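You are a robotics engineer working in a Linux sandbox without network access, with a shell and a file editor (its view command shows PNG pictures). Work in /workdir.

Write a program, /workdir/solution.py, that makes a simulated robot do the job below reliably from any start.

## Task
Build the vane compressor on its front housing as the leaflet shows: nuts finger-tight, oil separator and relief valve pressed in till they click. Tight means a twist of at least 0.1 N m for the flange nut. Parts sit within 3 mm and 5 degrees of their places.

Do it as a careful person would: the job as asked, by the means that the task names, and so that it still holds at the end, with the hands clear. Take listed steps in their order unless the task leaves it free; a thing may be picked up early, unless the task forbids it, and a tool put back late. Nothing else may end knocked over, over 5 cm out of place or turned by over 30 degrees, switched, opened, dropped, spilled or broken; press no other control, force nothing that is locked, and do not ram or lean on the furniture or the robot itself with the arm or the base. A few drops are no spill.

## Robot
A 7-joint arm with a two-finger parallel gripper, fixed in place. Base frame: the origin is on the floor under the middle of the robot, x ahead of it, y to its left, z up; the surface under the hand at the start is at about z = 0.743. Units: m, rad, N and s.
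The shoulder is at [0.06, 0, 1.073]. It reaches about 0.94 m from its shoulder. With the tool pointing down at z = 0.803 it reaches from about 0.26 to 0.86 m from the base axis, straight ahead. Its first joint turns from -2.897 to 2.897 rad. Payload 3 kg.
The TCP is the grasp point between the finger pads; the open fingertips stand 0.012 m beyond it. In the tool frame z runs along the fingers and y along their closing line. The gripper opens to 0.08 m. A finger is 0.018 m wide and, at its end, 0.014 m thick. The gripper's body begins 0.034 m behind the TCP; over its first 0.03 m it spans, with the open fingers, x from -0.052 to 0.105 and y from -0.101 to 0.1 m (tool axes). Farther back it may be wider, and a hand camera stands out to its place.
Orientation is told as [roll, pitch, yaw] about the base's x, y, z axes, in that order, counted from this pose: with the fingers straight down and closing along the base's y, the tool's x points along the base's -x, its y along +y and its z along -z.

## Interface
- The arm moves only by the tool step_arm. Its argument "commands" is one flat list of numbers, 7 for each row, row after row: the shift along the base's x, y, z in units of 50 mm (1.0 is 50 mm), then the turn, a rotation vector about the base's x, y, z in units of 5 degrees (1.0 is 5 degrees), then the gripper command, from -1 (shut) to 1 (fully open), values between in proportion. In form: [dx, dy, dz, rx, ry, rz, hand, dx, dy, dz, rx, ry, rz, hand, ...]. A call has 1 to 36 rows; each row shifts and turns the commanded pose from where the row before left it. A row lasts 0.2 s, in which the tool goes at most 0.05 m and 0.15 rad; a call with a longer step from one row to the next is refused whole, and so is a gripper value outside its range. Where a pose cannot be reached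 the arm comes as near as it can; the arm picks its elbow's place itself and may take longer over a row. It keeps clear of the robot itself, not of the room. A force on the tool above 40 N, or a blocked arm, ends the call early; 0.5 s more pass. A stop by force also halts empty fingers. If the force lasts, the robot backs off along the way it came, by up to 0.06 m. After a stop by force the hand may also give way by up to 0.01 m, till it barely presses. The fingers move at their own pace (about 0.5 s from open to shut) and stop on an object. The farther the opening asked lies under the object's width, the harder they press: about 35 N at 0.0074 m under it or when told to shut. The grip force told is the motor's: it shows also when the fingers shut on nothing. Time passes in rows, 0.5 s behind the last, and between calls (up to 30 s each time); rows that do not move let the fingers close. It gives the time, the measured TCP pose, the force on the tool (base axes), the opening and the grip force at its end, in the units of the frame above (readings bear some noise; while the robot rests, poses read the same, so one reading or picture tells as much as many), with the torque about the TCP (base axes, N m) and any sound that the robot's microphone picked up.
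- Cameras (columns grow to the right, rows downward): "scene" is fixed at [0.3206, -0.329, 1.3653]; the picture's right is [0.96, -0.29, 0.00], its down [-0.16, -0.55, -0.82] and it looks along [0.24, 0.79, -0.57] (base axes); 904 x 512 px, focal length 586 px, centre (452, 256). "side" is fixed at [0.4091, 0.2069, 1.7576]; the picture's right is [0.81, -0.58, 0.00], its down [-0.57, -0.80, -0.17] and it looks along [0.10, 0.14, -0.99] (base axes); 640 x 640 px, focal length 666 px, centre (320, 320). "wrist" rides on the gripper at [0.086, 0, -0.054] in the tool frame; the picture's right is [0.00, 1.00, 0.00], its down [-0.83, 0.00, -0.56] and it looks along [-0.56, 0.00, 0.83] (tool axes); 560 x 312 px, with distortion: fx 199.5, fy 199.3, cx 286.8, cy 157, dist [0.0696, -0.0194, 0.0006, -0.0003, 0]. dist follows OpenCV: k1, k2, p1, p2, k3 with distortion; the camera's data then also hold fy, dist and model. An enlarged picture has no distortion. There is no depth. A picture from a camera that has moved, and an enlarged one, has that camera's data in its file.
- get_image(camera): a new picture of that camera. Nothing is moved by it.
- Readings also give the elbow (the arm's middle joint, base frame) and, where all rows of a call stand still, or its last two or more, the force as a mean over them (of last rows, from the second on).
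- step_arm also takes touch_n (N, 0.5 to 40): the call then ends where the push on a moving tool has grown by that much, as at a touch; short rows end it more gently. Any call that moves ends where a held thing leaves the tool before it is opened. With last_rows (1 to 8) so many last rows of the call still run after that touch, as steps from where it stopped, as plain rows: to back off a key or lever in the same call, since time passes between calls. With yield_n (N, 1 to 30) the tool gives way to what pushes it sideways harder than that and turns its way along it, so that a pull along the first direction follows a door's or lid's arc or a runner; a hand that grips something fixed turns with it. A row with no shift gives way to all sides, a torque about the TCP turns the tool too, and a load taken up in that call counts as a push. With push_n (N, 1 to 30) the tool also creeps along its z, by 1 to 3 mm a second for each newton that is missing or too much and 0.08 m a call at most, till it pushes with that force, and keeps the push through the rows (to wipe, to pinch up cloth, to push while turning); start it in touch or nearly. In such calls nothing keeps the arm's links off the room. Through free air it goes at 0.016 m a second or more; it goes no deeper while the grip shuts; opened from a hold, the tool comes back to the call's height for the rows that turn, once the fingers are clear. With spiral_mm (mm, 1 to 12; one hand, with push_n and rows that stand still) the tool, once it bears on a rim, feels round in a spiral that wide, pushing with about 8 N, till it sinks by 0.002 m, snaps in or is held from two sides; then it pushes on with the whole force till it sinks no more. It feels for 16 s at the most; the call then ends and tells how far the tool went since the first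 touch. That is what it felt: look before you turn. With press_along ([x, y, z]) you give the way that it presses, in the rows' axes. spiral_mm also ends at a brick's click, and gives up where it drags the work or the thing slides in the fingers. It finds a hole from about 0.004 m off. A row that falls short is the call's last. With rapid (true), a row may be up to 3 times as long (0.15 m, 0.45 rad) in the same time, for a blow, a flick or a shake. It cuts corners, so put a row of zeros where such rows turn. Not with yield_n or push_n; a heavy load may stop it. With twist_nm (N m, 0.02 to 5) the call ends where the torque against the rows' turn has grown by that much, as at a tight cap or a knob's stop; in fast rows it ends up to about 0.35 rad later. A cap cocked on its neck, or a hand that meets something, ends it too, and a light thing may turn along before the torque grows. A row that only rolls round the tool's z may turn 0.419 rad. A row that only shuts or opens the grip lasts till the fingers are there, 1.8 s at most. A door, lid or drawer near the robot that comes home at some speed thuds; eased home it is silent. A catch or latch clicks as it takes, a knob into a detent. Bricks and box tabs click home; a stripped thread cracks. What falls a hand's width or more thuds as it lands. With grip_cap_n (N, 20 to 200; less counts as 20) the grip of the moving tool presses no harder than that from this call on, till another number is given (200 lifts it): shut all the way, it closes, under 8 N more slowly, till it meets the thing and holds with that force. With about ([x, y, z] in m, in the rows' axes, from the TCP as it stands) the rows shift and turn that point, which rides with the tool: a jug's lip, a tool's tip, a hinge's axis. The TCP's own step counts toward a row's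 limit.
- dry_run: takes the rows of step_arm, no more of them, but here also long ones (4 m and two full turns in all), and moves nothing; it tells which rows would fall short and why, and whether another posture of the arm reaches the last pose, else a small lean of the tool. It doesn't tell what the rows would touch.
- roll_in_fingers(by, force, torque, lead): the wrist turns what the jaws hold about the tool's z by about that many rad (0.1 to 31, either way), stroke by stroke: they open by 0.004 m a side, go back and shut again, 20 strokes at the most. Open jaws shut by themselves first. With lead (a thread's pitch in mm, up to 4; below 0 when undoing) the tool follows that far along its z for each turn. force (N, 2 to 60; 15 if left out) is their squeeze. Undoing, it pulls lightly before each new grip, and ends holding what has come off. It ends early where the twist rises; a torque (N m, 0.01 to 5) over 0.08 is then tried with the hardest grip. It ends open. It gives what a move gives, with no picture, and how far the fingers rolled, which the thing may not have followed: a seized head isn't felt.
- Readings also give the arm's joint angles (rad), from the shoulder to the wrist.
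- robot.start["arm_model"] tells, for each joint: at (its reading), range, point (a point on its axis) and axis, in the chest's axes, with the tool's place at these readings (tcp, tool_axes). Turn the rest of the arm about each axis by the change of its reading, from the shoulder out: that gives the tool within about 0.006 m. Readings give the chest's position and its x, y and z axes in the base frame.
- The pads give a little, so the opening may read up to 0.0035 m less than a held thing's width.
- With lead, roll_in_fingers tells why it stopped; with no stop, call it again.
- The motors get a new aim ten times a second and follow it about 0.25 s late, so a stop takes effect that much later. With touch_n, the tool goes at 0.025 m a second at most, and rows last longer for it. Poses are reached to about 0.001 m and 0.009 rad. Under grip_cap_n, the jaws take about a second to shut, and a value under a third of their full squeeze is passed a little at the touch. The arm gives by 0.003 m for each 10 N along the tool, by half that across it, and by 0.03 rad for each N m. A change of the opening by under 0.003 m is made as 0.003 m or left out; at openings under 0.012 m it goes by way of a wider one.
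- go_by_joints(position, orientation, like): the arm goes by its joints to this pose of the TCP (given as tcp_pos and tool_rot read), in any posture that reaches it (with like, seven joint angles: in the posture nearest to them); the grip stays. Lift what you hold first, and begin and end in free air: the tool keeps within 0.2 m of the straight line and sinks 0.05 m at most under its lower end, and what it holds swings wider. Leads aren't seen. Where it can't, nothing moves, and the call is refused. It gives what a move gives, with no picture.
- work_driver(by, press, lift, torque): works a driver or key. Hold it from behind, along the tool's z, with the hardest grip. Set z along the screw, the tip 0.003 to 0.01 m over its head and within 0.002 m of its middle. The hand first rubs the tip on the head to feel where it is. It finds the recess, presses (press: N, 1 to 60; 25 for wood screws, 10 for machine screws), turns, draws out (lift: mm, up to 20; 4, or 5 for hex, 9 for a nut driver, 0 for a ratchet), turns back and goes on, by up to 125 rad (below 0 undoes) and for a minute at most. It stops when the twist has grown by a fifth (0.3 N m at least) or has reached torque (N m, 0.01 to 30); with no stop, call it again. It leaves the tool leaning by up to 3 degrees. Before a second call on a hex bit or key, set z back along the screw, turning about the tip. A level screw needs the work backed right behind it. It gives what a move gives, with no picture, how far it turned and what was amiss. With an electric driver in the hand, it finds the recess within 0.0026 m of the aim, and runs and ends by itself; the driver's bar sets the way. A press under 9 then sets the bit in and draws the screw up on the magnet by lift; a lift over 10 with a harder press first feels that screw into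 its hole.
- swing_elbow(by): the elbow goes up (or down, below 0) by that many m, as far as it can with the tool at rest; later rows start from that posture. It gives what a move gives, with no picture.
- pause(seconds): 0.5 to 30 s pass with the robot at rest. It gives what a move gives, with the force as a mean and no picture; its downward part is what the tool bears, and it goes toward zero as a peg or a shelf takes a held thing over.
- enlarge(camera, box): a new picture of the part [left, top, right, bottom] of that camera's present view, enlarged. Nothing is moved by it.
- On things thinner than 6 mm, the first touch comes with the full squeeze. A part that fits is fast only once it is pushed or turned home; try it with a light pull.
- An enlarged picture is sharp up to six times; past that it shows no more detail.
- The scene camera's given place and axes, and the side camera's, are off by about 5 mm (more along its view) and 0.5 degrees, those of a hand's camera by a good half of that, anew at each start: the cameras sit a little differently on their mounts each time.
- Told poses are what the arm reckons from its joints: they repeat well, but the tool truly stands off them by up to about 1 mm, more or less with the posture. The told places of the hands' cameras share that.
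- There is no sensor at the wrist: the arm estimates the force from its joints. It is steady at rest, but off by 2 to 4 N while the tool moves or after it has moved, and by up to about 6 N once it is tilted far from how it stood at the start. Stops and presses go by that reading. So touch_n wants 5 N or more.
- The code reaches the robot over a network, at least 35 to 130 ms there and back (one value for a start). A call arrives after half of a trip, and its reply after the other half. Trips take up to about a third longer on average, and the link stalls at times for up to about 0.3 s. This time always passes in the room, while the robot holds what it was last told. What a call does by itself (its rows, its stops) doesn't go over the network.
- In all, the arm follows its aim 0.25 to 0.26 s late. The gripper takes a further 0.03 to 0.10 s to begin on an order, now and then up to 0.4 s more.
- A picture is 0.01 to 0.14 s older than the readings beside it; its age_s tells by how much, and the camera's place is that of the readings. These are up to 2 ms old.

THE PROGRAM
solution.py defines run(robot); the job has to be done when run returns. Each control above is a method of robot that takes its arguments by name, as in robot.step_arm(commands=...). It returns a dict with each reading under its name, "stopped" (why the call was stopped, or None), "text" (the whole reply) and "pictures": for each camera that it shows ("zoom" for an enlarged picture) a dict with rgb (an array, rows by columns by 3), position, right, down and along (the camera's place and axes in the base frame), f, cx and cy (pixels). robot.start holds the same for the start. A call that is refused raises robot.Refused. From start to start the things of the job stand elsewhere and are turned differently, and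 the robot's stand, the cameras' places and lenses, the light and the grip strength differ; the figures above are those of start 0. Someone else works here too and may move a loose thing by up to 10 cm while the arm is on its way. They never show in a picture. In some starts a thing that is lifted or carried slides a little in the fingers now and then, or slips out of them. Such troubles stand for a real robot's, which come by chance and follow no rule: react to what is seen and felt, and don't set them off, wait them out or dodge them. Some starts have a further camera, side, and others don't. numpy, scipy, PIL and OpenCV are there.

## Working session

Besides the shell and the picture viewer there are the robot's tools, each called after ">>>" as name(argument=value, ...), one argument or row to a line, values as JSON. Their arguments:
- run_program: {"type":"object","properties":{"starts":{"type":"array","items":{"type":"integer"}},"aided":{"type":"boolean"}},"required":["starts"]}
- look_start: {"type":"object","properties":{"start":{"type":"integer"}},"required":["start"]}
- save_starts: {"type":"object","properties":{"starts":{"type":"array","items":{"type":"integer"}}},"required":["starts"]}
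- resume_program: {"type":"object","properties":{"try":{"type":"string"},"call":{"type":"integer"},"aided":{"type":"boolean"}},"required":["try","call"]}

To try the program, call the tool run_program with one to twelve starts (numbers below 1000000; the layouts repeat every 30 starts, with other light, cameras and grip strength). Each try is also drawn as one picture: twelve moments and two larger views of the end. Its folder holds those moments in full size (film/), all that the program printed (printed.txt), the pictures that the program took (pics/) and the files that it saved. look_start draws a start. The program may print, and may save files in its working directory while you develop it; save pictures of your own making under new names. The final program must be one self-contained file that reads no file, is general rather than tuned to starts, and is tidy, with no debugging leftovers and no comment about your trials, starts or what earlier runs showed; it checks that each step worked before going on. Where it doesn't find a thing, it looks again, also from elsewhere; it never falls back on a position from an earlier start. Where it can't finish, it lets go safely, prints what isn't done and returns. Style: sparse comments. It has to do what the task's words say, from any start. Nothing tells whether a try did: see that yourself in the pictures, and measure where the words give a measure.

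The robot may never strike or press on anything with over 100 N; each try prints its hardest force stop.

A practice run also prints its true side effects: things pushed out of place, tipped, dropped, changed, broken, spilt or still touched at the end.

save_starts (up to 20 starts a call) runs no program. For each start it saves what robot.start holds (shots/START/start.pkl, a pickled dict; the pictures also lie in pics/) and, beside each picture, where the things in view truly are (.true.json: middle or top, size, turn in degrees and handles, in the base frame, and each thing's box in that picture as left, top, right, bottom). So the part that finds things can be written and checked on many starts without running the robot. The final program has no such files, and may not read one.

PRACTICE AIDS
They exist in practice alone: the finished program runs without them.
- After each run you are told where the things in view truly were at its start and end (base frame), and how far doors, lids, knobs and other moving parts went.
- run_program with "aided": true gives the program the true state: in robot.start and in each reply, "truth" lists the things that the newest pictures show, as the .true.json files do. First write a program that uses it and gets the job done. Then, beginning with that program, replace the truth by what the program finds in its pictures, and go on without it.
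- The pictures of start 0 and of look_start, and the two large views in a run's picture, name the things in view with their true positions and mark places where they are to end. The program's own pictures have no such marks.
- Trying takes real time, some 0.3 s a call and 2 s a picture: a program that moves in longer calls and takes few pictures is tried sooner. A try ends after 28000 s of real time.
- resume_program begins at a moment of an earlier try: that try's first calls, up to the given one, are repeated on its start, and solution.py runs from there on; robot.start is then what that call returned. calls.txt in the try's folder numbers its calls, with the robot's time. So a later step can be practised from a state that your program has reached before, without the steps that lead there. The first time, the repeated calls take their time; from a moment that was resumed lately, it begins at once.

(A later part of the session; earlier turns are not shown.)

View /tmp/m.png

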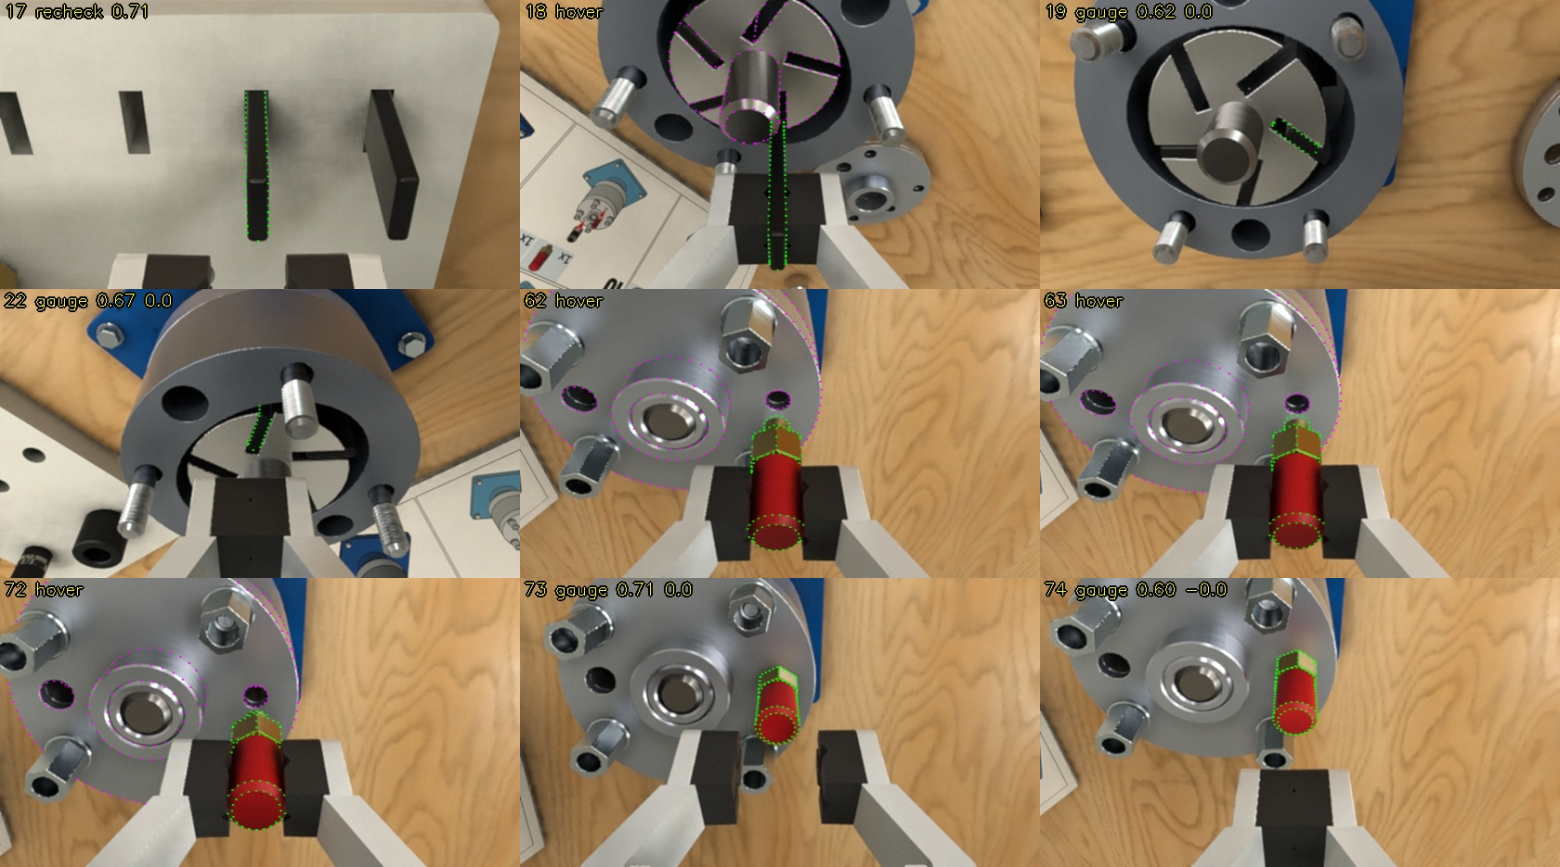

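```bash
cd /workdir && ls && wc -l src/*.py && cat src/a_core.py src/b_parts.py
```

```text
__pycache__
dev
pics
runs
shots
solution.py
src
start0
   90 src/a_core.py
  257 src/b_parts.py
  287 src/c_vision.py
  229 src/d_arm.py
  121 src/e_bench.py
  265 src/f_survey.py
  192 src/g_plan.py
  421 src/h_job.py
 1862 total
"""Builds the vane compressor. Lengths are in mm, poses are 4x4 matrices in the base frame."""
import itertools
from collections import namedtuple
from contextlib import suppress
from functools import cache, cached_property

import cv2
import numpy as np
from scipy.spatial import cKDTree
from scipy.spatial.transform import Rotation

DEG = np.pi / 180
EX, EY, EZ = np.eye(3)
norm = np.linalg.norm


def unit(v):
    return v / (norm(v, axis=-1, keepdims=True) + 1e-12)


def shift(x=0.0, y=0.0, z=0.0):
    pose = np.eye(4)
    pose[:3, 3] = x, y, z
    return pose


def turn(vector):
    pose = np.eye(4)
    pose[:3, :3] = cv2.Rodrigues(np.asarray(vector, float))[0]
    return pose


def spin(angle):
    return turn(EZ * angle)


def placed(pose, point):
    pose = pose.copy()
    pose[:3, 3] = point
    return pose


def inv(pose):
    back = np.eye(4)
    back[:3, :3] = pose[:3, :3].T
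    back[:3, 3] = -pose[:3, 3] @ pose[:3, :3]
    return back


def apply(pose, points):
    return np.asarray(points) @ pose[:3, :3].T + pose[:3, 3]


def between(a, b):
    """Rotation vector that turns pose a into pose b."""
    return Rotation.from_matrix(b[:3, :3] @ a[:3, :3].T).as_rotvec()


def swing(a, b):
    """Shortest rotation vector that takes direction a to direction b."""
    axis = np.cross(a, b)
    return unit(axis) * np.arctan2(norm(axis), np.dot(a, b))


def heading(v):
    return np.arctan2(v[1], v[0])


def polar(radius, angle):
    return np.array([radius * np.cos(angle), radius * np.sin(angle), 0.0])


def wrap(angle):
    return (angle + np.pi) % (2 * np.pi) - np.pi


def ramp(x, zero, one):
    return np.clip((x - zero) / (one - zero), 0, 1)


def lattice(*axes):
    return np.stack(np.meshgrid(*axes, indexing='ij'), -1).reshape(-1, len(axes))


def tilt(pose):
    return np.arccos(np.clip(pose[2, 2], -1, 1))


def about(point, rotation):
    return shift(*point) @ turn(rotation) @ shift(*-point)


# ---------------------------------------------------------------- shapes

STEEL, BLACK, RED, BRASS, BLUE, PALE, WOOD, UNPAINTED = range(8)
STUDS = [polar(41, a * DEG) for a in (55, 125, 220, 320)]
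FACE_HEIGHT = 62.0
STUD_TOP = 61.4


def line_edge(a, b, step, radius=0.0, weight=1.0):
    """Edge samples as rows of point, tangent, rounding radius and weight."""
    a, b = np.array(a, float), np.array(b, float)
    n = max(1, round(norm(b - a) / step))
    points = a + (np.arange(n)[:, None] + 0.5) / n * (b - a)
    return np.hstack([points, np.tile([*unit(b - a), radius, weight], (n, 1))])


class Lathe:
    """Body of revolution; the profile lists (radius, z) from the bottom up."""

    def __init__(self, profile, paint=STEEL, at=np.eye(4), stretch=1.0, weight=1.0):
        self.r, self.z = np.array(profile, float).T
        self.paint, self.at, self.stretch, self.weight = paint, at, stretch, weight
        wide = self.r.max() * stretch
        self.corners = lattice([-wide, wide], [-wide, wide], self.z[[0, -1]])

    def distance(self, x, y, z):
        side = np.hypot(x / self.stretch, y) - np.interp(z, self.z, self.r)
        return np.maximum(side, np.maximum(self.z[0] - z, z - self.z[-1]))

    def edges(self, step):
        for r, z in zip(self.r, self.z):
            a = np.linspace(0, 2 * np.pi, max(14, int(2 * np.pi * r / step)), endpoint=False)
            c, s, o = np.cos(a), np.sin(a), np.zeros_like(a)
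            tangent = unit(np.c_[-s * self.stretch, c, o])
            yield np.c_[r * c * self.stretch, r * s, o + z, tangent, o, o + 1]
        for k in np.flatnonzero(np.diff(self.r) == 0):
            if self.stretch == 1:
                yield line_edge(EZ * self.z[k], EZ * self.z[k + 1], step, self.r[k])


class Box:
    def __init__(self, low, high, paint=STEEL, at=np.eye(4), radius=0.0, weight=1.0):
        self.half = np.subtract(high, low) / 2 - radius
        self.at = at @ shift(*np.add(low, high) / 2)
        self.paint, self.radius, self.weight = paint, radius, weight
        self.corners = lattice(*[[-1, 1]] * 3) * (self.half + radius)

    def distance(self, *xyz):
        q = [abs(v) - h for v, h in zip(xyz, self.half)]
        outside = np.sqrt(sum(np.maximum(v, 0) ** 2 for v in q))
        return outside + np.minimum(np.maximum.reduce(q), 0) - self.radius

    def edges(self, step):
        for a, b in itertools.combinations(lattice(*[[-1, 1]] * 3), 2):
            if (a != b).sum() == 1:
                yield line_edge(a * self.half, b * self.half, step, self.radius)


class Hexagon:
    def __init__(self, flats, low, high, paint=STEEL, at=np.eye(4), weight=1.0):
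        self.half, self.low, self.high = flats / 2, low, high
        self.paint, self.at, self.weight = paint, at, weight
        self.ring = [polar(self.half / np.cos(30 * DEG), k * 60 * DEG) for k in range(7)]
        self.corners = np.array([p + EZ * z for p in self.ring for z in (low, high)])

    def distance(self, x, y, z):
        side = np.maximum(abs(y), abs(y) / 2 + abs(x) * np.cos(30 * DEG)) - self.half
        return np.maximum(side, np.maximum(self.low - z, z - self.high))

    def edges(self, step):
        for a, b in zip(self.ring, self.ring[1:]):
            yield line_edge(a + EZ * self.low, a + EZ * self.high, step * 2)
            for z in (self.low, self.high):
                yield line_edge(a + EZ * z, b + EZ * z, step)


class ArcMark:
    """One of the two black ports on the housing's face."""
    paint, weight, half = BLACK, 2.0, 15.7 * DEG
    corners = lattice([26, 33], [-9, 9], [-1, 0.3])

    def __init__(self, angle):
        self.at = spin(angle)

    def distance(self, x, y, z):
        return np.maximum.reduce([abs(np.hypot(x, y) - 30) - 2.85, (abs(np.arctan2(y, x)) - self.half) * 30,
                                  z - 0.3, -1 - z])

    def edges(self, step):
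        rim = [polar(r, a * self.half) + 0.3 * EZ for r, way in ((27.15, 1), (32.85, -1))
               for a in np.linspace(-way, way, 7)]
        return [line_edge(a, b, step / 2) for a, b in zip(rim, rim[1:] + rim[:1])]


class Shape:
    """Solids less holes. fold: turns about z that look alike (0: any); two_way: either end may be up."""

    def __init__(self, name, solids, holes=(), fold=1, two_way=False):
        self.name, self.solids, self.holes = name, list(solids), list(holes)
        self.fold, self.two_way = fold, two_way
        corners = np.vstack([apply(s.at, s.corners) for s in self.solids])
        self.low, self.high = corners.min(0), corners.max(0)
        self.middle = (self.low + self.high) / 2
        self.size = (self.high - self.low).max()
        self.radius = norm(self.high - self.low) / 2
        self.aspects = {}

    @staticmethod
    def distances(bodies, points):
        return [b.distance(*np.moveaxis(apply(inv(b.at), points), -1, 0)) for b in bodies]

    def distance(self, points):
        solid = np.minimum.reduce(self.distances(self.solids, points))
        return np.maximum.reduce([solid] + [-d for d in self.distances(self.holes, points)])

    @cached_property
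    def edges(self):
        rows = []
        for body in self.solids + self.holes:
            for e in body.edges(self.size ** 0.75 / 9):
                if body.weight and not (body in self.holes and e[0, 6]):
                    rows.append(np.c_[apply(body.at, e[:, :3]), e[:, 3:6] @ body.at[:3, :3].T,
                                      e[:, 6], e[:, 7] * body.weight])
        rows = np.vstack(rows)
        return np.vstack([rows, rows[rows[:, 6] > 0] * [1, 1, 1, 1, 1, 1, -1, 1]])

    @cached_property
    def skin(self):
        """Surface samples in random order, as rows of point, normal and paint."""
        step = np.clip(self.size / 80, 0.9, 4.0)
        points = lattice(*[np.arange(a - step / 3, b + step, step) for a, b in zip(self.low, self.high)])
        points = np.vstack([c[abs(self.distance(c)) < step / 2] for c in np.array_split(points, 20)])
        normals = unit(np.column_stack([self.distance(points + e) - self.distance(points - e)
                                        for e in np.eye(3) * 0.02]))
        points -= normals * self.distance(points)[:, None]
        bodies = self.solids + [hole for hole in self.holes if hole.paint == UNPAINTED]
        paints = np.array([b.paint for b in bodies])[np.abs(self.distances(bodies, points)).argmin(0)]
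        return np.random.default_rng(0).permutation(np.c_[points, normals, paints])

    @cached_property
    def feelers(self):
        points = np.vstack([self.edges[:, :3], self.skin[:500, :3]] + [apply(s.at, s.corners) for s in self.solids])
        return points[abs(self.distance(points)) < 0.3]

    def nearest(self, points, limit):
        points = points[((points > self.low - limit) & (points < self.high + limit)).all(1)]
        return min(self.distance(points).min(), limit) if len(points) else limit

    def lowest(self, pose):
        return (self.feelers @ pose[2, :3]).min() + pose[2, 3]

    def hides(self, points, eye):
        """Which points this shape hides from the eye, all in its own frame."""
        rays = unit(eye - points)
        mid = ((self.middle - points) * rays).sum(1)
        half = np.sqrt(np.maximum(self.radius ** 2 - ((self.middle - points) ** 2).sum(1) + mid ** 2, 0))
        near, far = np.maximum(mid - half, 0), np.minimum(mid + half, norm(eye - points, axis=1))
        hidden = far > near
        if hidden.any():
            steps = near[hidden, None] + (far - near)[hidden, None] * np.linspace(0, 1, 28) ** 1.7
            probes = points[hidden, None] + rays[hidden, None] * steps[..., None]
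            hidden[hidden] = self.distance(probes.reshape(-1, 3)).reshape(steps.shape).min(1) < -0.12
        return hidden

    def aspect(self, eye):
        """Edge and skin samples that show from about this eye."""
        ray = eye - self.middle
        key = (*np.round(unit(ray) * 16), round(np.log(norm(ray)) * 5))
        if key not in self.aspects:
            points = outline(self.edges, eye)
            real = abs(self.distance(points)) < 0.1
            edges = self.edges[real][~self.hides(points[real], eye)]
            skin = self.skin[:700]
            skin = skin[((unit(eye - skin[:, :3]) * skin[:, 3:6]).sum(1) > 0.3) & (skin[:, 6] != UNPAINTED)]
            self.aspects[key] = edges, skin[~self.hides(skin[:, :3], eye)]
        return self.aspects[key]

    def twins(self, count=24):
        """Poses in which the shape covers itself."""
        n = self.fold or count
        poses = [spin(2 * np.pi * k / n) for k in range(n)]
        if self.two_way:
            poses += [p @ shift(z=self.high[2]) @ turn(EY * np.pi) for p in poses]
        return poses


def outline(edges, eye):
    """Moves the samples of rounded edges to where the eye sees their rim."""
    return edges[:, :3] + edges[:, 6:7] * unit(np.cross(edges[:, 3:6], eye - edges[:, :3]))


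def rod(radius, low, high, paint=STEEL, where=(0, 0), **more):
    return Lathe([(radius, low), (radius, high)], paint, shift(*where), **more)


SLEEVE_HOLES = [(0, 39.6), (0, -39.6)]
SEPARATOR_PORT, VALVE_PORT = (0, 34), (0, -35)
LEAFLET_LEAN = 27 * DEG
TRAY_TOP = 18.0

HOUSING = Shape(
    'front housing',
    [rod(50, -15.6, 0), rod(30, -52, -15.6, BLUE, weight=0), ArcMark(20 * DEG), ArcMark(200 * DEG),
     Box((-69.5, -64.5, -62), (69.5, 64.5, -52), BLUE, weight=0.3)]
    + [rod(3.62, 0, 46.7, UNPAINTED, p) for p in STUDS]
    + [Lathe([(4, 46.7), (4, STUD_TOP - 1), (3.2, STUD_TOP)], STEEL, shift(*p), weight=0.5) for p in STUDS]
    + [rod(7, -52, -46, STEEL, p, weight=0) for p in lattice([-59, 59], [-54, 54])],
    [rod(12.15, -15.5, 0.01)])
BEARING = Shape(
    'needle bearing', [Lathe([(11.1, 0), (12, 0.9), (12, 14.6), (11.1, 15.5)])],
    [Lathe([(8.95, -0.01), (8.25, 0.7), (8.25, 14.8), (8.95, 15.51)])], fold=0, two_way=True)
CYLINDER = Shape(
    'oval cylinder', [rod(49.9, 0, 40)],
    [rod(28, -0.01, 40.01, stretch=1.25)] + [rod(4.5, -0.01, 40.01, where=p) for p in STUDS]
    + [rod(6.85, -0.01, 40.01, where=p) for p in SLEEVE_HOLES], two_way=True)
ROTOR = Shape(
    'slotted rotor',
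    [rod(7, 0, 14, BLACK), rod(8, 14, 38), rod(27.4, 38, 77.5), Lathe([(8, 77.5), (8, 102.2), (6.2, 104)])],
    [Box((8, 5.7, 37.99), (30, 10.3, 77.51), at=spin(k * 72 * DEG), weight=2) for k in range(5)], fold=5)
VANE = Shape('vane', [Box((-8, -2, 0), (8, 2, 39.4), BLACK, radius=0.9)], fold=2, two_way=True)
SLEEVE = Shape(
    'valve sleeve', [Lathe([(5.5, 0), (6.5, 1), (6.5, 38.4), (5.5, 39.4)], BRASS)],
    [rod(4.75, -0.01, 39.41, UNPAINTED)], fold=0, two_way=True)
PLATE = Shape(
    'end plate', [rod(50, 0, 14), rod(18, 14, 25.5)],
    [rod(12.25, 10, 25.51), rod(9, -0.01, 10.01, weight=0), rod(5.8, -0.01, 14.01, where=SEPARATOR_PORT),
     rod(4.25, -0.01, 14.01, where=VALVE_PORT)] + [rod(4.5, -0.01, 14.01, where=p) for p in STUDS])
NUT = Shape('flange nut', [rod(8.5, 0, 2.3), Hexagon(12.9, 2.3, 18)], [rod(4.4, -0.01, 18.01)], fold=6)
VALVE = Shape(
    'relief valve',
    [rod(4, 0, 8, UNPAINTED), Hexagon(14, 8, 18, UNPAINTED, weight=0.5), Lathe([(7, 18), (7, 36.5), (5.5, 38)], RED)],
    fold=6)
SEPARATOR = Shape(
    'oil separator',
    [rod(5.5, 0, 8, UNPAINTED), rod(11, 8, 16, BLACK), rod(11, 16, 23, UNPAINTED),
     Lathe([(11, 23), (11, 41.5), (8.5, 44)], BLACK)], fold=0)
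TRAY = Shape(
    'tray', [Box((-83, -72.6, 0), (113, 73.7, TRAY_TOP), PALE), rod(16.8, TRAY_TOP, 42, BLACK, (67.2, 30.8))],
    [rod(6.75, 5, TRAY_TOP + 0.01, where=(-7, y)) for y in (8.55, 52.55)])
LEAFLET = Shape('leaflet', [Box((-210, 0, 0), (210, 3, 297), PALE, turn(-EX * LEAFLET_LEAN))])

FINGERTIP = 12.5
FINGER = Shape('finger', [
    Box((-8.8, 0, -5.5), (8.8, 14.2, FINGERTIP)), Box((-10.5, 4, -36), (10.5, 26, -23)),
    Box((-10, -7, -21), (10, 0, 0), at=shift(0, 14.2, -5.5) @ turn(EX * 34 * DEG))])
HAND = Shape('hand', [
    Box((-19.5, -101, -62), (19.5, 101, -34), radius=4), Box((-29, -103, -104), (29, 103, -54), radius=10),
    Box((-52, -21, -100), (-25, 21, -52)), Box((-32, -95, -150), (32, 0, -104)), rod(50, -270, -104),
    Box((-13, -14, -13), (13, 14, 13), at=shift(87, 0, -58) @ turn(-EY * 34 * DEG)),
    Box((-70, -7, -8), (0, 7, 8), at=shift(87, 0, -60) @ turn(-EY * 28 * DEG))])
FOREARM = Shape('forearm', [Box((-52, -85, -52), (300, 85, 52), radius=48)])


def fingers(tool, gap):
    return [(FINGER, tool @ spin(side) @ shift(y=gap / 2)) for side in (0, np.pi)]
```

```bash
cd /workdir && cat src/h_job.py
```

```text
# ---------------------------------------------------------------- job

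# Each step: part, host, place in the host's frame, mouth, depths and guide (see Seat).
STEPS = (
    [(BEARING, HOUSING, shift(z=-15.5), 15.5, (2.5, 1.7), HOUSING),
     (CYLINDER, HOUSING, shift(), STUD_TOP, (STUD_TOP, 45), HOUSING),
     (ROTOR, HOUSING, shift(z=-38), 40, (40, 30), CYLINDER)]
    + [(VANE, ROTOR, spin(k * 72 * DEG) @ shift(17, 8, 38), 39.5, (25, 16, 7), ROTOR) for k in range(5)]
    + [(SLEEVE, CYLINDER, shift(*p), 40, (22, 15, 9), CYLINDER) for p in SLEEVE_HOLES]
    + [(PLATE, HOUSING, shift(z=40), 26, (26, 18), CYLINDER),
       (BEARING, PLATE, shift(z=10), 15.5, (2.5, 1.7), PLATE)]
    + [(NUT, HOUSING, shift(*STUDS[k][:2], 54), STUD_TOP - 54, (1.5, -1.5), PLATE) for k in (0, 2, 1, 3)]
    + [(VALVE, PLATE, shift(*VALVE_PORT, 6), 8, (8, 4), PLATE),
       (SEPARATOR, PLATE, shift(*SEPARATOR_PORT, 6), 8, (8, 4), PLATE)])
SNAP_FITS = (VALVE, SEPARATOR)
ATTEMPTS = 14
HOVER = 12
FLUSH = 1.8
PRESS_FORCE = 31
FREE_THREAD = 36.3
NUT_GRIP = FINGERTIP + 13.3
STROKE, STROKE_END = 240 * DEG, -1.75


class Builder:
    def __init__(self, robot):
        self.bench = Bench()
        self.arm = Arm(robot, self.bench)
        self.survey = Survey(self.arm, self.bench)
        self.planner = Planner(self.arm, self.bench)
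        self.done = 0
        self.width = 0.0
        self.last_seen = None

    def build(self):
        self.survey.take_stock()
        checkpoint(self)  #DBG
        fitted = {HOUSING: self.survey.housing}
        fitted.update({t.shape: t for t in self.bench.things if not t.loose})  #DBG
        nuts = []
        for shape, host, local, mouth, depths, guide in STEPS[self.done:]:
            note('=====', shape.name, self.done, self.arm.reading['t'])  #DBG
            seat = Seat(shape, fitted[host], local, mouth, depths, fitted[guide])
            fitted[shape] = self.install(seat)
            if shape is NUT:
                nuts.append((seat, fitted[NUT]))
            if len(nuts) == len(STUDS):
                # Each nut slackens the earlier ones a little, so all get a second turn.
                while nuts:
                    seat, nut = nuts.pop(0)
                    nut.slack = True
                    self.install(seat, nut)
            self.done += 1
            after_step(self)  #DBG

    def install(self, seat, part=None):
        arm, target = self.arm, seat
        for _ in range(ATTEMPTS):
            try:
                if not part:
                    target = target if arm.held else self.fetch(seat)
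                    part = self.deliver(target, seat)
                if part and self.finish(part, seat):
                    part.loose = False
                    return part
                part = None
            except Slipped as trouble:
                print(trouble)
                lost, part = arm.held or part, None
                where = apply(arm.load_pose, lost.shape.middle) if arm.held else lost.centre
                if arm.held and norm((where - seat.pose[:3, 3])[:2]) < 6:
                    part, lost.pose = lost, seat.pose
                else:
                    self.miss(lost, where)
                arm.held = None
            except Setback as trouble:
                print(trouble)
        raise Unfinished(f'the {seat.shape.name} could not be fitted')

    def miss(self, part, where):
        self.bench.things.remove(part)
        self.last_seen = where

    def handiest(self, spots, part):
        """Spots for a part, those with room round them and within easy reach first."""
        obstacles = np.vstack([self.bench.clutter] + [apply(pose, shape.feelers) for shape, pose in self.bench.others(part)])
        crowded = np.maximum(110 - cKDTree(obstacles[:, :2]).query(spots[:, :2])[0], 0)
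        remote = abs(norm(spots[:, :2], axis=1) - 520)
        return spots[np.argsort(0.1 * crowded ** 2 + 2 * remote + 0.3 * norm(spots - part.centre, axis=1))]

    def rests(self, part):
        """Places where a part can be set down to be taken anew."""
        tray = self.survey.tray
        for place in RACKED[VANE] if part.shape is VANE else ():
            if all(norm((t.centre - apply(tray.pose, place))[:2]) > 10 for t in self.bench.things if t is not part):
                yield Seat(VANE, tray, shift(*place), TRAY_TOP - place[2], (11, 7))
        spots = lattice(np.arange(-250, 301, 25), np.arange(-270, -89, 20), [-FACE_HEIGHT])
        yield Spot(part.shape, self.handiest(apply(self.survey.housing.pose, spots), part)[0])

    def drag_out(self, part):
        """Draws a part out of a tight corner; returns where it should be now."""
        arm = self.arm
        for length in (45, 20):
            for goal in self.handiest(part.centre + [polar(length, k * 30 * DEG) for k in range(12)], part)[:5]:
                plan = self.planner.drag(part, goal - part.centre)
                if plan:
                    tool, gap = plan
                    note('drag', (goal - part.centre) @ self.survey.housing.pose[:3, :3], gap, desc(inv(self.survey.housing.pose) @ tool @ DOWN))  #DBG
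                    arm.travel(shift(z=8) @ tool, gap)
                    arm.move(shift(z=-5) @ tool, 2, touch_n=6)
                    arm.move(shift(z=arm.pose[2, 3] - tool[2, 3] - 2.5) @ tool)
                    note('  on top', (arm.pose - tool)[:3, 3], arm.force)  #DBG
                    arm.nudge(goal - part.centre, 4, touch_n=18)
                    note('  dragged', (arm.pose - tool)[:3, 3], arm.force, arm.reading['stopped'])  #DBG
                    arm.nudge(30 * EZ, 8)
                    return goal
        return part.centre

    def choose_plan(self, seat):
        """The easiest way to fill a seat: straight from where a part lies, else by way of a rest."""
        parts = sorted(self.bench.loose(seat.shape), key=lambda p: p.setbacks)
        parts = [p for p in parts if norm((p.centre - seat.pose[:3, 3])[:2]) < 12] or parts
        if seat.shape is BEARING:
            # One behind the housing goes first, before the compressor grows in front of it.
            parts = [min(parts, key=lambda p: norm(p.centre - self.survey.on_table(0, 110)))]
        ways = itertools.chain(((0, part, seat) for part in parts),
                               ((3, part, rest) for part in parts for rest in self.rests(part)))
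        cheapest, best = np.inf, None
        for detour, part, place in ways:
            extra = detour + part.setbacks
            plan = self.planner.plan(part, place) if extra + 1.7 < cheapest else None
            if plan and plan.cost + extra < cheapest:
                cheapest, best = plan.cost + extra, plan
        if not best:
            self.miss(parts[0], self.drag_out(parts[0]))
            raise Setback(f'the fingers cannot get at the {seat.shape.name}')
        return best

    def fetch(self, seat):
        """Takes up a part for the seat; returns the place to which this grasp can bring it."""
        arm, shape = self.arm, seat.shape
        if self.last_seen is not None:
            where, self.last_seen = self.last_seen, None
            self.survey.search_near(shape, where)
        if not self.bench.loose(shape) and not self.survey.search_everywhere(shape):
            raise Unfinished(f'no {shape.name} is in sight')
        plan = self.choose_plan(seat)
        part = plan.part
        part.setbacks += 1
        note('plan', round(plan.cost, 2), type(plan.seat).__name__, plan.seat is seat, 'part', desc(inv(self.survey.housing.pose) @ part.pose), 'grasp', desc(plan.grasp.pose @ DOWN), plan.opening, 'lean', round(tilt(plan.tool @ DOWN) / DEG), 'strain', round(strain(plan.tool), 2))  #DBG
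        local = inv(part.pose) @ plan.tool
        top = apply(part.pose, shape.feelers)[:, 2].max()
        arm.travel(shift(z=top + 12 - FINGER.lowest(plan.tool)) @ plan.tool, plan.opening)
        self.recheck(part)
        tool = part.pose @ local
        if norm(between(plan.tool, tool)) > 0.25 or self.planner.crowding(tool, plan.opening, part) == np.inf:
            raise Setback(f'the {shape.name} has moved')
        if arm.follow(glide(arm.aim, placed(tool, [*tool[:2, 3], arm.aim[2, 3]]), 10)) or arm.move(tool, 5, touch_n=9):
            if arm.pose[2, 3] > tool[2, 3] + 2:
                raise Setback(f'the fingers met something above the {shape.name}')
        else:
            arm.settle(tool, tolerance=0.8, tries=2)
        arm.grip(0)
        note('  gripped', round(arm.gap, 1), arm.reading['grasp_force'], arm.force)  #DBG
        if abs(arm.gap + 1 - plan.grasp.width) > 2:
            arm.grip(plan.opening)
            raise Setback(f'the grip on the {shape.name} failed')
        error = inv(tool) @ arm.pose
        arm.grasp = plan.grasp.pose @ shift(error[0, 3], 0, error[2, 3]) @ turn(EY * error[0, 2])
        arm.held, arm.held_gap, arm.clicks, self.width = part, arm.gap, 0, plan.grasp.width
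        arm.nudge(20 * EZ, 8)
        return plan.seat

    def recheck(self, part):
        """Measures a part afresh just before it is taken."""
        shape, screens = part.shape, self.bench.others(part)
        view = self.arm.look(part.centre, shape.radius + 8)
        pose = refine(shape, part.pose, [view], screens=screens)
        stances = headings(shape, placed(part.pose, EZ * part.pose[2, 3]), shape.fold if tilt(part.pose) < 0.05 else 1)
        fits = [(match(shape, pose, [view], screens), pose)] + detect(shape, view, stances, part.centre, 10, screens=screens)
        score, pose = max(fits, key=lambda f: f[0] - 0.03 * norm(apply(f[1], shape.middle) - part.centre))
        pose = nearest_twin(shape, pose, part.pose)
        note('  recheck', round(score, 2), (pose - part.pose)[:3, 3], round(between(part.pose, pose)[2] / DEG, 1)); show(view, [(shape, pose)], screens, f'recheck {score:.2f}')  #DBG
        if score < 0.4:
            self.miss(part, part.centre)
            raise Setback(f'the {shape.name} is no longer where it was')
        part.pose = pose

    def deliver(self, target, seat):
        """Brings the held part to the target, or else to a rest; returns it if it is now on its seat."""
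        arm, part = self.arm, self.arm.held
        for place in itertools.chain([target], self.rests(part)):
            for attempt in range(3):
                goal, opening = self.line_up(place)
                if goal is None:
                    break
                if self.lead_in(place, goal, attempt):
                    if place is seat:
                        self.fasten(part, seat)
                    self.let_go(opening)
                    if isinstance(place, Spot):
                        self.miss(part, place.point)
                    elif place is not seat:
                        part.pose = place.pose
                    return part if place is seat else None
        raise Setback(f'the {part.shape.name} cannot be set down')

    def line_up(self, place):
        """Holds the part over a place and measures both; returns where to let it go and the opening for that."""
        arm, part = self.arm, self.arm.held
        drift, measured = np.zeros(3), False
        for _ in range(4):
            _, tool, opening = self.planner.release_pose(part, arm.grasp, self.width, place)
            if tool is None:
                break
            goal = tool @ inv(arm.grasp)
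            over = shift(z=place.depth(goal) + HOVER) @ tool
            if measured and norm(over[:3, 3] - arm.aim[:3, 3]) < 6 and norm(between(over, arm.aim)) < 0.07:
                return shift(*drift) @ goal, opening
            arm.travel(over)
            view = arm.look(apply(arm.load_pose, part.shape.middle) - 15 * EZ, max(part.shape.radius + 15, 45))
            if part.shape is not VANE:
                self.measure_grasp(view)
            measured = True
            if place.guide:
                drift = self.drift(place.guide, view, arm.load_pose, part)
            show(view, [(part.shape, arm.load_pose)] + ([(place.guide.shape, shift(*drift) @ place.guide.pose)] if place.guide else []), self.bench.others(part, place.guide), 'hover')  #DBG
        return None, None

    def measure_grasp(self, view):
        """Finds how the part sits in the fingers: as it was taken or slid down, else also shifted and turned."""
        arm, shape, pose = self.arm, self.arm.held.shape, self.arm.load_pose
        screens = self.bench.others(arm.held)
        frame = spin(heading(arm.pose[:3, 1]) - np.pi / 2)
        large = shape.size > 60
        sliding = np.array([1e-3, 1, 5, 1e-5, 1e-5, 0.2 if large else 1e-5])
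        free = sliding + [3, 0, 0, 0.1 * large, 0.2, 0]

        def fit(starts, slack, spread):
            fits = [refine(shape, p, [view], slack, frame, screens, spread) for p in starts]
            return best_of((match(shape, p, [view], screens), p) for p in fits)

        score, seen = fit([shift(z=-z) @ pose for z in (0, 3.5, 7, 10.5)], sliding, 1.5)
        for slack in (sliding, free): s, p = fit([seen], slack, 1); note('  in hand', round(s, 2), (apply(p, shape.middle) - apply(pose, shape.middle)) @ frame[:3, :3], between(pose, p) @ frame[:3, :3] / DEG)  #DBG
        swings = [0] if score > 0.45 else np.arange(-45, 46, 7.5) * DEG
        other, turned = fit([about(apply(arm.pose, 5 * EZ), frame[:3, 1] * a) @ seen for a in swings], free, 1.5)
        if large or other > score + 0.1 and (score < 0.45 or norm(between(seen, turned)) > 4 * DEG):
            score, seen = other, turned
        d = (apply(seen, shape.middle) - apply(pose, shape.middle)) @ frame[:3, :3]  #DBG
        if score < 0.5 or norm(d) > 1.2 or norm(between(pose, seen)) > 1.5 * DEG: note('  grasp now', f'{score:.2f}({d[0]:.1f},{d[1]:.1f},{d[2]:.1f}){norm(between(pose, seen)) / DEG:.1f}deg')  #DBG
        if score > 0.3:
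            arm.grasp = inv(seen) @ arm.pose

    def drift(self, guide, view, pose, part):
        """How far the guide seems shifted in this view, with the part at this pose in front of it."""
        screens = self.bench.others(guide, part) + [(part.shape, pose)]
        seen = refine(guide.shape, guide.pose, [view], screens=screens, spread=1.5)
        if guide.shape is ROTOR and match(ROTOR, seen, [view], screens) < 0.6:
            fits = [refine(ROTOR, guide.pose @ spin(a * DEG), [view], screens=screens) for a in range(-32, 33, 8)]
            seen = best_of((match(ROTOR, p, [view], screens), p) for p in fits)[1]
        drift = seen[:3, 3] - guide.pose[:3, 3]
        note('  drift', guide.shape.name, np.array(evidence(guide.shape, seen, [view], screens)), drift, round(between(guide.pose, seen)[2] / DEG, 1), 'yaw', round(heading(-self.arm.pose[:3, 0]) / DEG))  #DBG
        if norm(drift) > 3.5 or match(guide.shape, seen, [view], screens) < 0.3:
            return np.zeros(3)
        if guide.shape is ROTOR:
            guide.pose = placed(seen, guide.pose[:3, 3])
        return drift

    def lead_in(self, place, goal, attempt):
        """Lowers the part by feel; True once it is far enough in to be let go."""
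        arm, shape = self.arm, self.arm.held.shape
        depth, tool = place.depth(goal), goal @ arm.grasp
        foot = apply(inv(tool), apply(goal, shape.middle) - EZ * shape.middle[2])
        arm.settle(shift(z=depth + 3) @ tool, foot)
        heights = np.r_[np.arange(depth + 2, depth - 6, -1.2), np.arange(depth - 6, 0, -3)]
        arm.follow([shift(z=h) @ tool for h in (*heights[heights > 0], 0, -0.7)], touch_n=8)
        note('  led in', round(place.depth(arm.load_pose), 1), 'of', round(depth, 1), bool(arm.reading['stopped']), arm.force, (apply(arm.pose, foot) - apply(tool, foot))[:2])  #DBG
        enough = min(place.depths[-1], depth) - 1
        if place.depth(arm.load_pose) < enough and place.guide:
            arm.press(9)
            note('  eased in', round(place.depth(arm.load_pose), 1))  #DBG
        if place.depth(arm.load_pose) < enough and attempt and place.guide:
            arm.feel_in()
            note('  felt in', round(place.depth(arm.load_pose), 1), (apply(arm.pose, foot) - apply(tool, foot)) @ tool[:3, :3])  #DBG
        return place.depth(arm.load_pose) > enough

    def fasten(self, part, seat):
        arm = self.arm
        if part.shape in SNAP_FITS:
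            arm.press(PRESS_FORCE)
            part.slack = not arm.clicks
        elif part.shape is NUT:
            self.run_down(part, seat, FREE_THREAD)

    def let_go(self, opening):
        arm = self.arm
        arm.held.pose, arm.held = arm.load_pose, None
        arm.grip(opening)
        arm.nudge(30 * EZ, 10)

    def run_down(self, nut, seat, free_turn):
        """Turns the gripped nut, at last in short steps, till it resists so that its corners pry the jaws apart.

        That takes the full squeeze times the width of a flat, over 0.2 N m.
        """
        arm = self.arm
        flats = min(arm.gap, 12.5)
        for _ in range(60):
            room = posture(arm.aim)[2] - STROKE_END
            if room < 0.25:
                arm.roll(-STROKE, 20)
                room += STROKE
                if abs(arm.aim[2, 3] - seat.pose[2, 3] - NUT_GRIP) > 0.3:
                    arm.move(placed(arm.aim, [*arm.aim[:2, 3], seat.pose[2, 3] + NUT_GRIP]), 3)
            angle = np.clip(free_turn, 0.25, room)
            free_turn -= angle
            arm.roll(angle, 0)
            if free_turn < 0 or abs(arm.gap - flats) > 0.7: note('  turned', round(free_turn, 1), round(arm.gap, 1), arm.force, arm.reading['moment'][2], round(arm.pose[2, 3] - seat.pose[2, 3] - FINGERTIP, 1))  #DBG
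            if abs(arm.gap - flats) > 0.7:
                nut.slack = arm.gap < flats
                return

    def tighten(self, nut, seat, height):
        arm = self.arm
        point = [*nut.pose[:2, 3], seat.pose[2, 3] + NUT_GRIP]
        tools = [tool_pose(point, heading(nut.pose[:3, 0]) + k * 60 * DEG) for k in range(6)]
        tool = min(tools, key=lambda t: abs(posture(t)[2] - 0.3))
        arm.travel(shift(z=height + 12) @ tool, 20)
        arm.move(tool, 5, touch_n=8)
        arm.grip(0)
        self.run_down(nut, seat, (height - 1) * FREE_THREAD / seat.mouth)
        arm.grip(20)
        arm.nudge(30 * EZ, 10)

    def finish(self, part, seat):
        """Sees the part home on its seat; False if it will not go."""
        # A black vane in its black slot is easier to feel than to see.
        height = FLUSH if part.shape is VANE else self.gauge(part, seat)
        for _ in range(3):
            if height < FLUSH and not part.slack:
                break
            if part.shape is NUT:
                self.tighten(part, seat, height)
                height = self.gauge(part, seat)
            else:
                height = self.press_home(part, seat)
                part.slack = False
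                self.gauge(part, seat, height)
        return height < FLUSH and not part.slack

    def gauge(self, part, seat, felt=None):
        """Looks for the part on its seat; returns how far it stands proud."""
        shape, screens = part.shape, self.bench.others(part)
        top = apply(seat.pose, EZ * shape.high[2])
        for view in itertools.islice(self.survey.watch(top, max(shape.radius, 45), [part]), 3):
            drift = self.drift(seat.guide, view, seat.pose, part)
            home = shift(*drift) @ seat.pose
            starts = [home @ spin(a) for a in np.arange(0, 1.2, 0.2)] if shape.fold > 2 else [home]
            fits = [refine(shape, p, [view], screens=screens, spread=1) for p in starts]
            score, pose = best_of((match(shape, p, [view], screens) * (norm((p - home)[:2, 3]) < 2.6), p) for p in fits)
            note('  gauge', np.array(evidence(shape, pose, [view], screens)), desc(inv(home) @ pose))  #DBG
            rising = np.array([1e-3, 1e-3, 5, 1e-5, 1e-5, 1])
            fits = [refine(shape, shift(z=h) @ placed(pose, home[:3, 3]), [view], rising, screens=screens)
                    for h in (np.arange(2.5, seat.mouth + 2, 3) if felt is None else [felt]) if score < 0.6 and h > FLUSH]
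            fits = [refine(shape, p, [view], screens=screens, spread=0.5) for p in fits if p[2, 3] > home[2, 3] + FLUSH]
            note('     raised', [(round(float(p[2, 3] - home[2, 3]), 1), round(float(match(shape, p, [view], screens)), 2)) for p in fits])  #DBG
            score, pose = best_of([(score, pose)] + [(match(shape, p, [view], screens) - 0.05, p) for p in fits])
            show(view, [(shape, pose)], screens, f'gauge {score:.2f} {pose[2, 3] - home[2, 3]:.1f}')  #DBG
            note('  gauged', round(score, 2), round(pose[2, 3] - home[2, 3], 1) + 0)  #DBG
            if score > 0.35:
                part.pose = nearest_twin(shape, shift(*-drift) @ pose, seat.pose)
                return pose[2, 3] - home[2, 3]
        raise Slipped(f'the {shape.name} is not on its seat')

    def press_home(self, part, seat):
        """Presses on the part with the fingertips; returns how far it still stands proud."""
        arm, shape = self.arm, part.shape
        gap = 16 if shape in (BEARING, PLATE) else 0
        spots = {CYLINDER: [(42, 0), (-42, 0)], VANE: [(3, 0), (3, 3)]}.get(shape, [(0, 0)])
        tools = [(0, tool_pose(apply(seat.pose, [*spot, shape.high[2] + FINGERTIP + 1]), yaw))
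                 for spot in spots for yaw in heading(seat.pose[:3, 0]) + np.arange(24) * 15 * DEG]
        tool = self.planner.easiest(tools, [(0, gap)], part)[1]
        if tool is None:
            raise Setback(f'the fingers cannot get at the top of the {shape.name}')
        arm.travel(shift(z=seat.mouth - seat.depth(part.pose) + 6) @ tool, gap)
        arm.move(tool, 5, touch_n=7)
        height = arm.pose[2, 3] - tool[2, 3] + 1
        if shape is BEARING or shape in SNAP_FITS:
            height = arm.press(PRESS_FORCE)[2, 3] - tool[2, 3] + 1
        elif height > FLUSH:
            height = arm.press(12)[2, 3] - tool[2, 3] + 1
        note('  pressed to', round(height, 1))  #DBG
        arm.nudge(25 * EZ, 10)
        return height

    def withdraw(self):
        """Sets down what the hand still holds and takes the hand clear."""
        arm = self.arm
        if arm.held:
            spot = list(self.rests(arm.held))[-1].point
            with suppress(Setback):
                arm.travel(placed(arm.aim, spot + 150 * EZ))
                arm.nudge(-150 * EZ, 4, touch_n=7)
            arm.held = None
            arm.grip(self.width + 10)
        arm.move(placed(arm.aim, [*arm.aim[:2, 3], max(arm.aim[2, 3], self.bench.table + 240)]), 20)
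        arm.travel(tool_pose(polar(420, heading(arm.aim[:3, 3])) + EZ * (self.bench.table + 340), heading(arm.aim[:3, 3])), 80)


def run(robot):
    builder = Builder(robot)
    try:
        builder.build()
    except (Setback, Unfinished, robot.Refused) as trouble:
        print(f'Stopped: {trouble}')
    with suppress(Setback, robot.Refused):
        builder.withdraw()
    left = [step[0].name for step in STEPS[builder.done:]]
    print('Not fitted: ' + ', '.join(left) if left else 'The compressor is built.')
```

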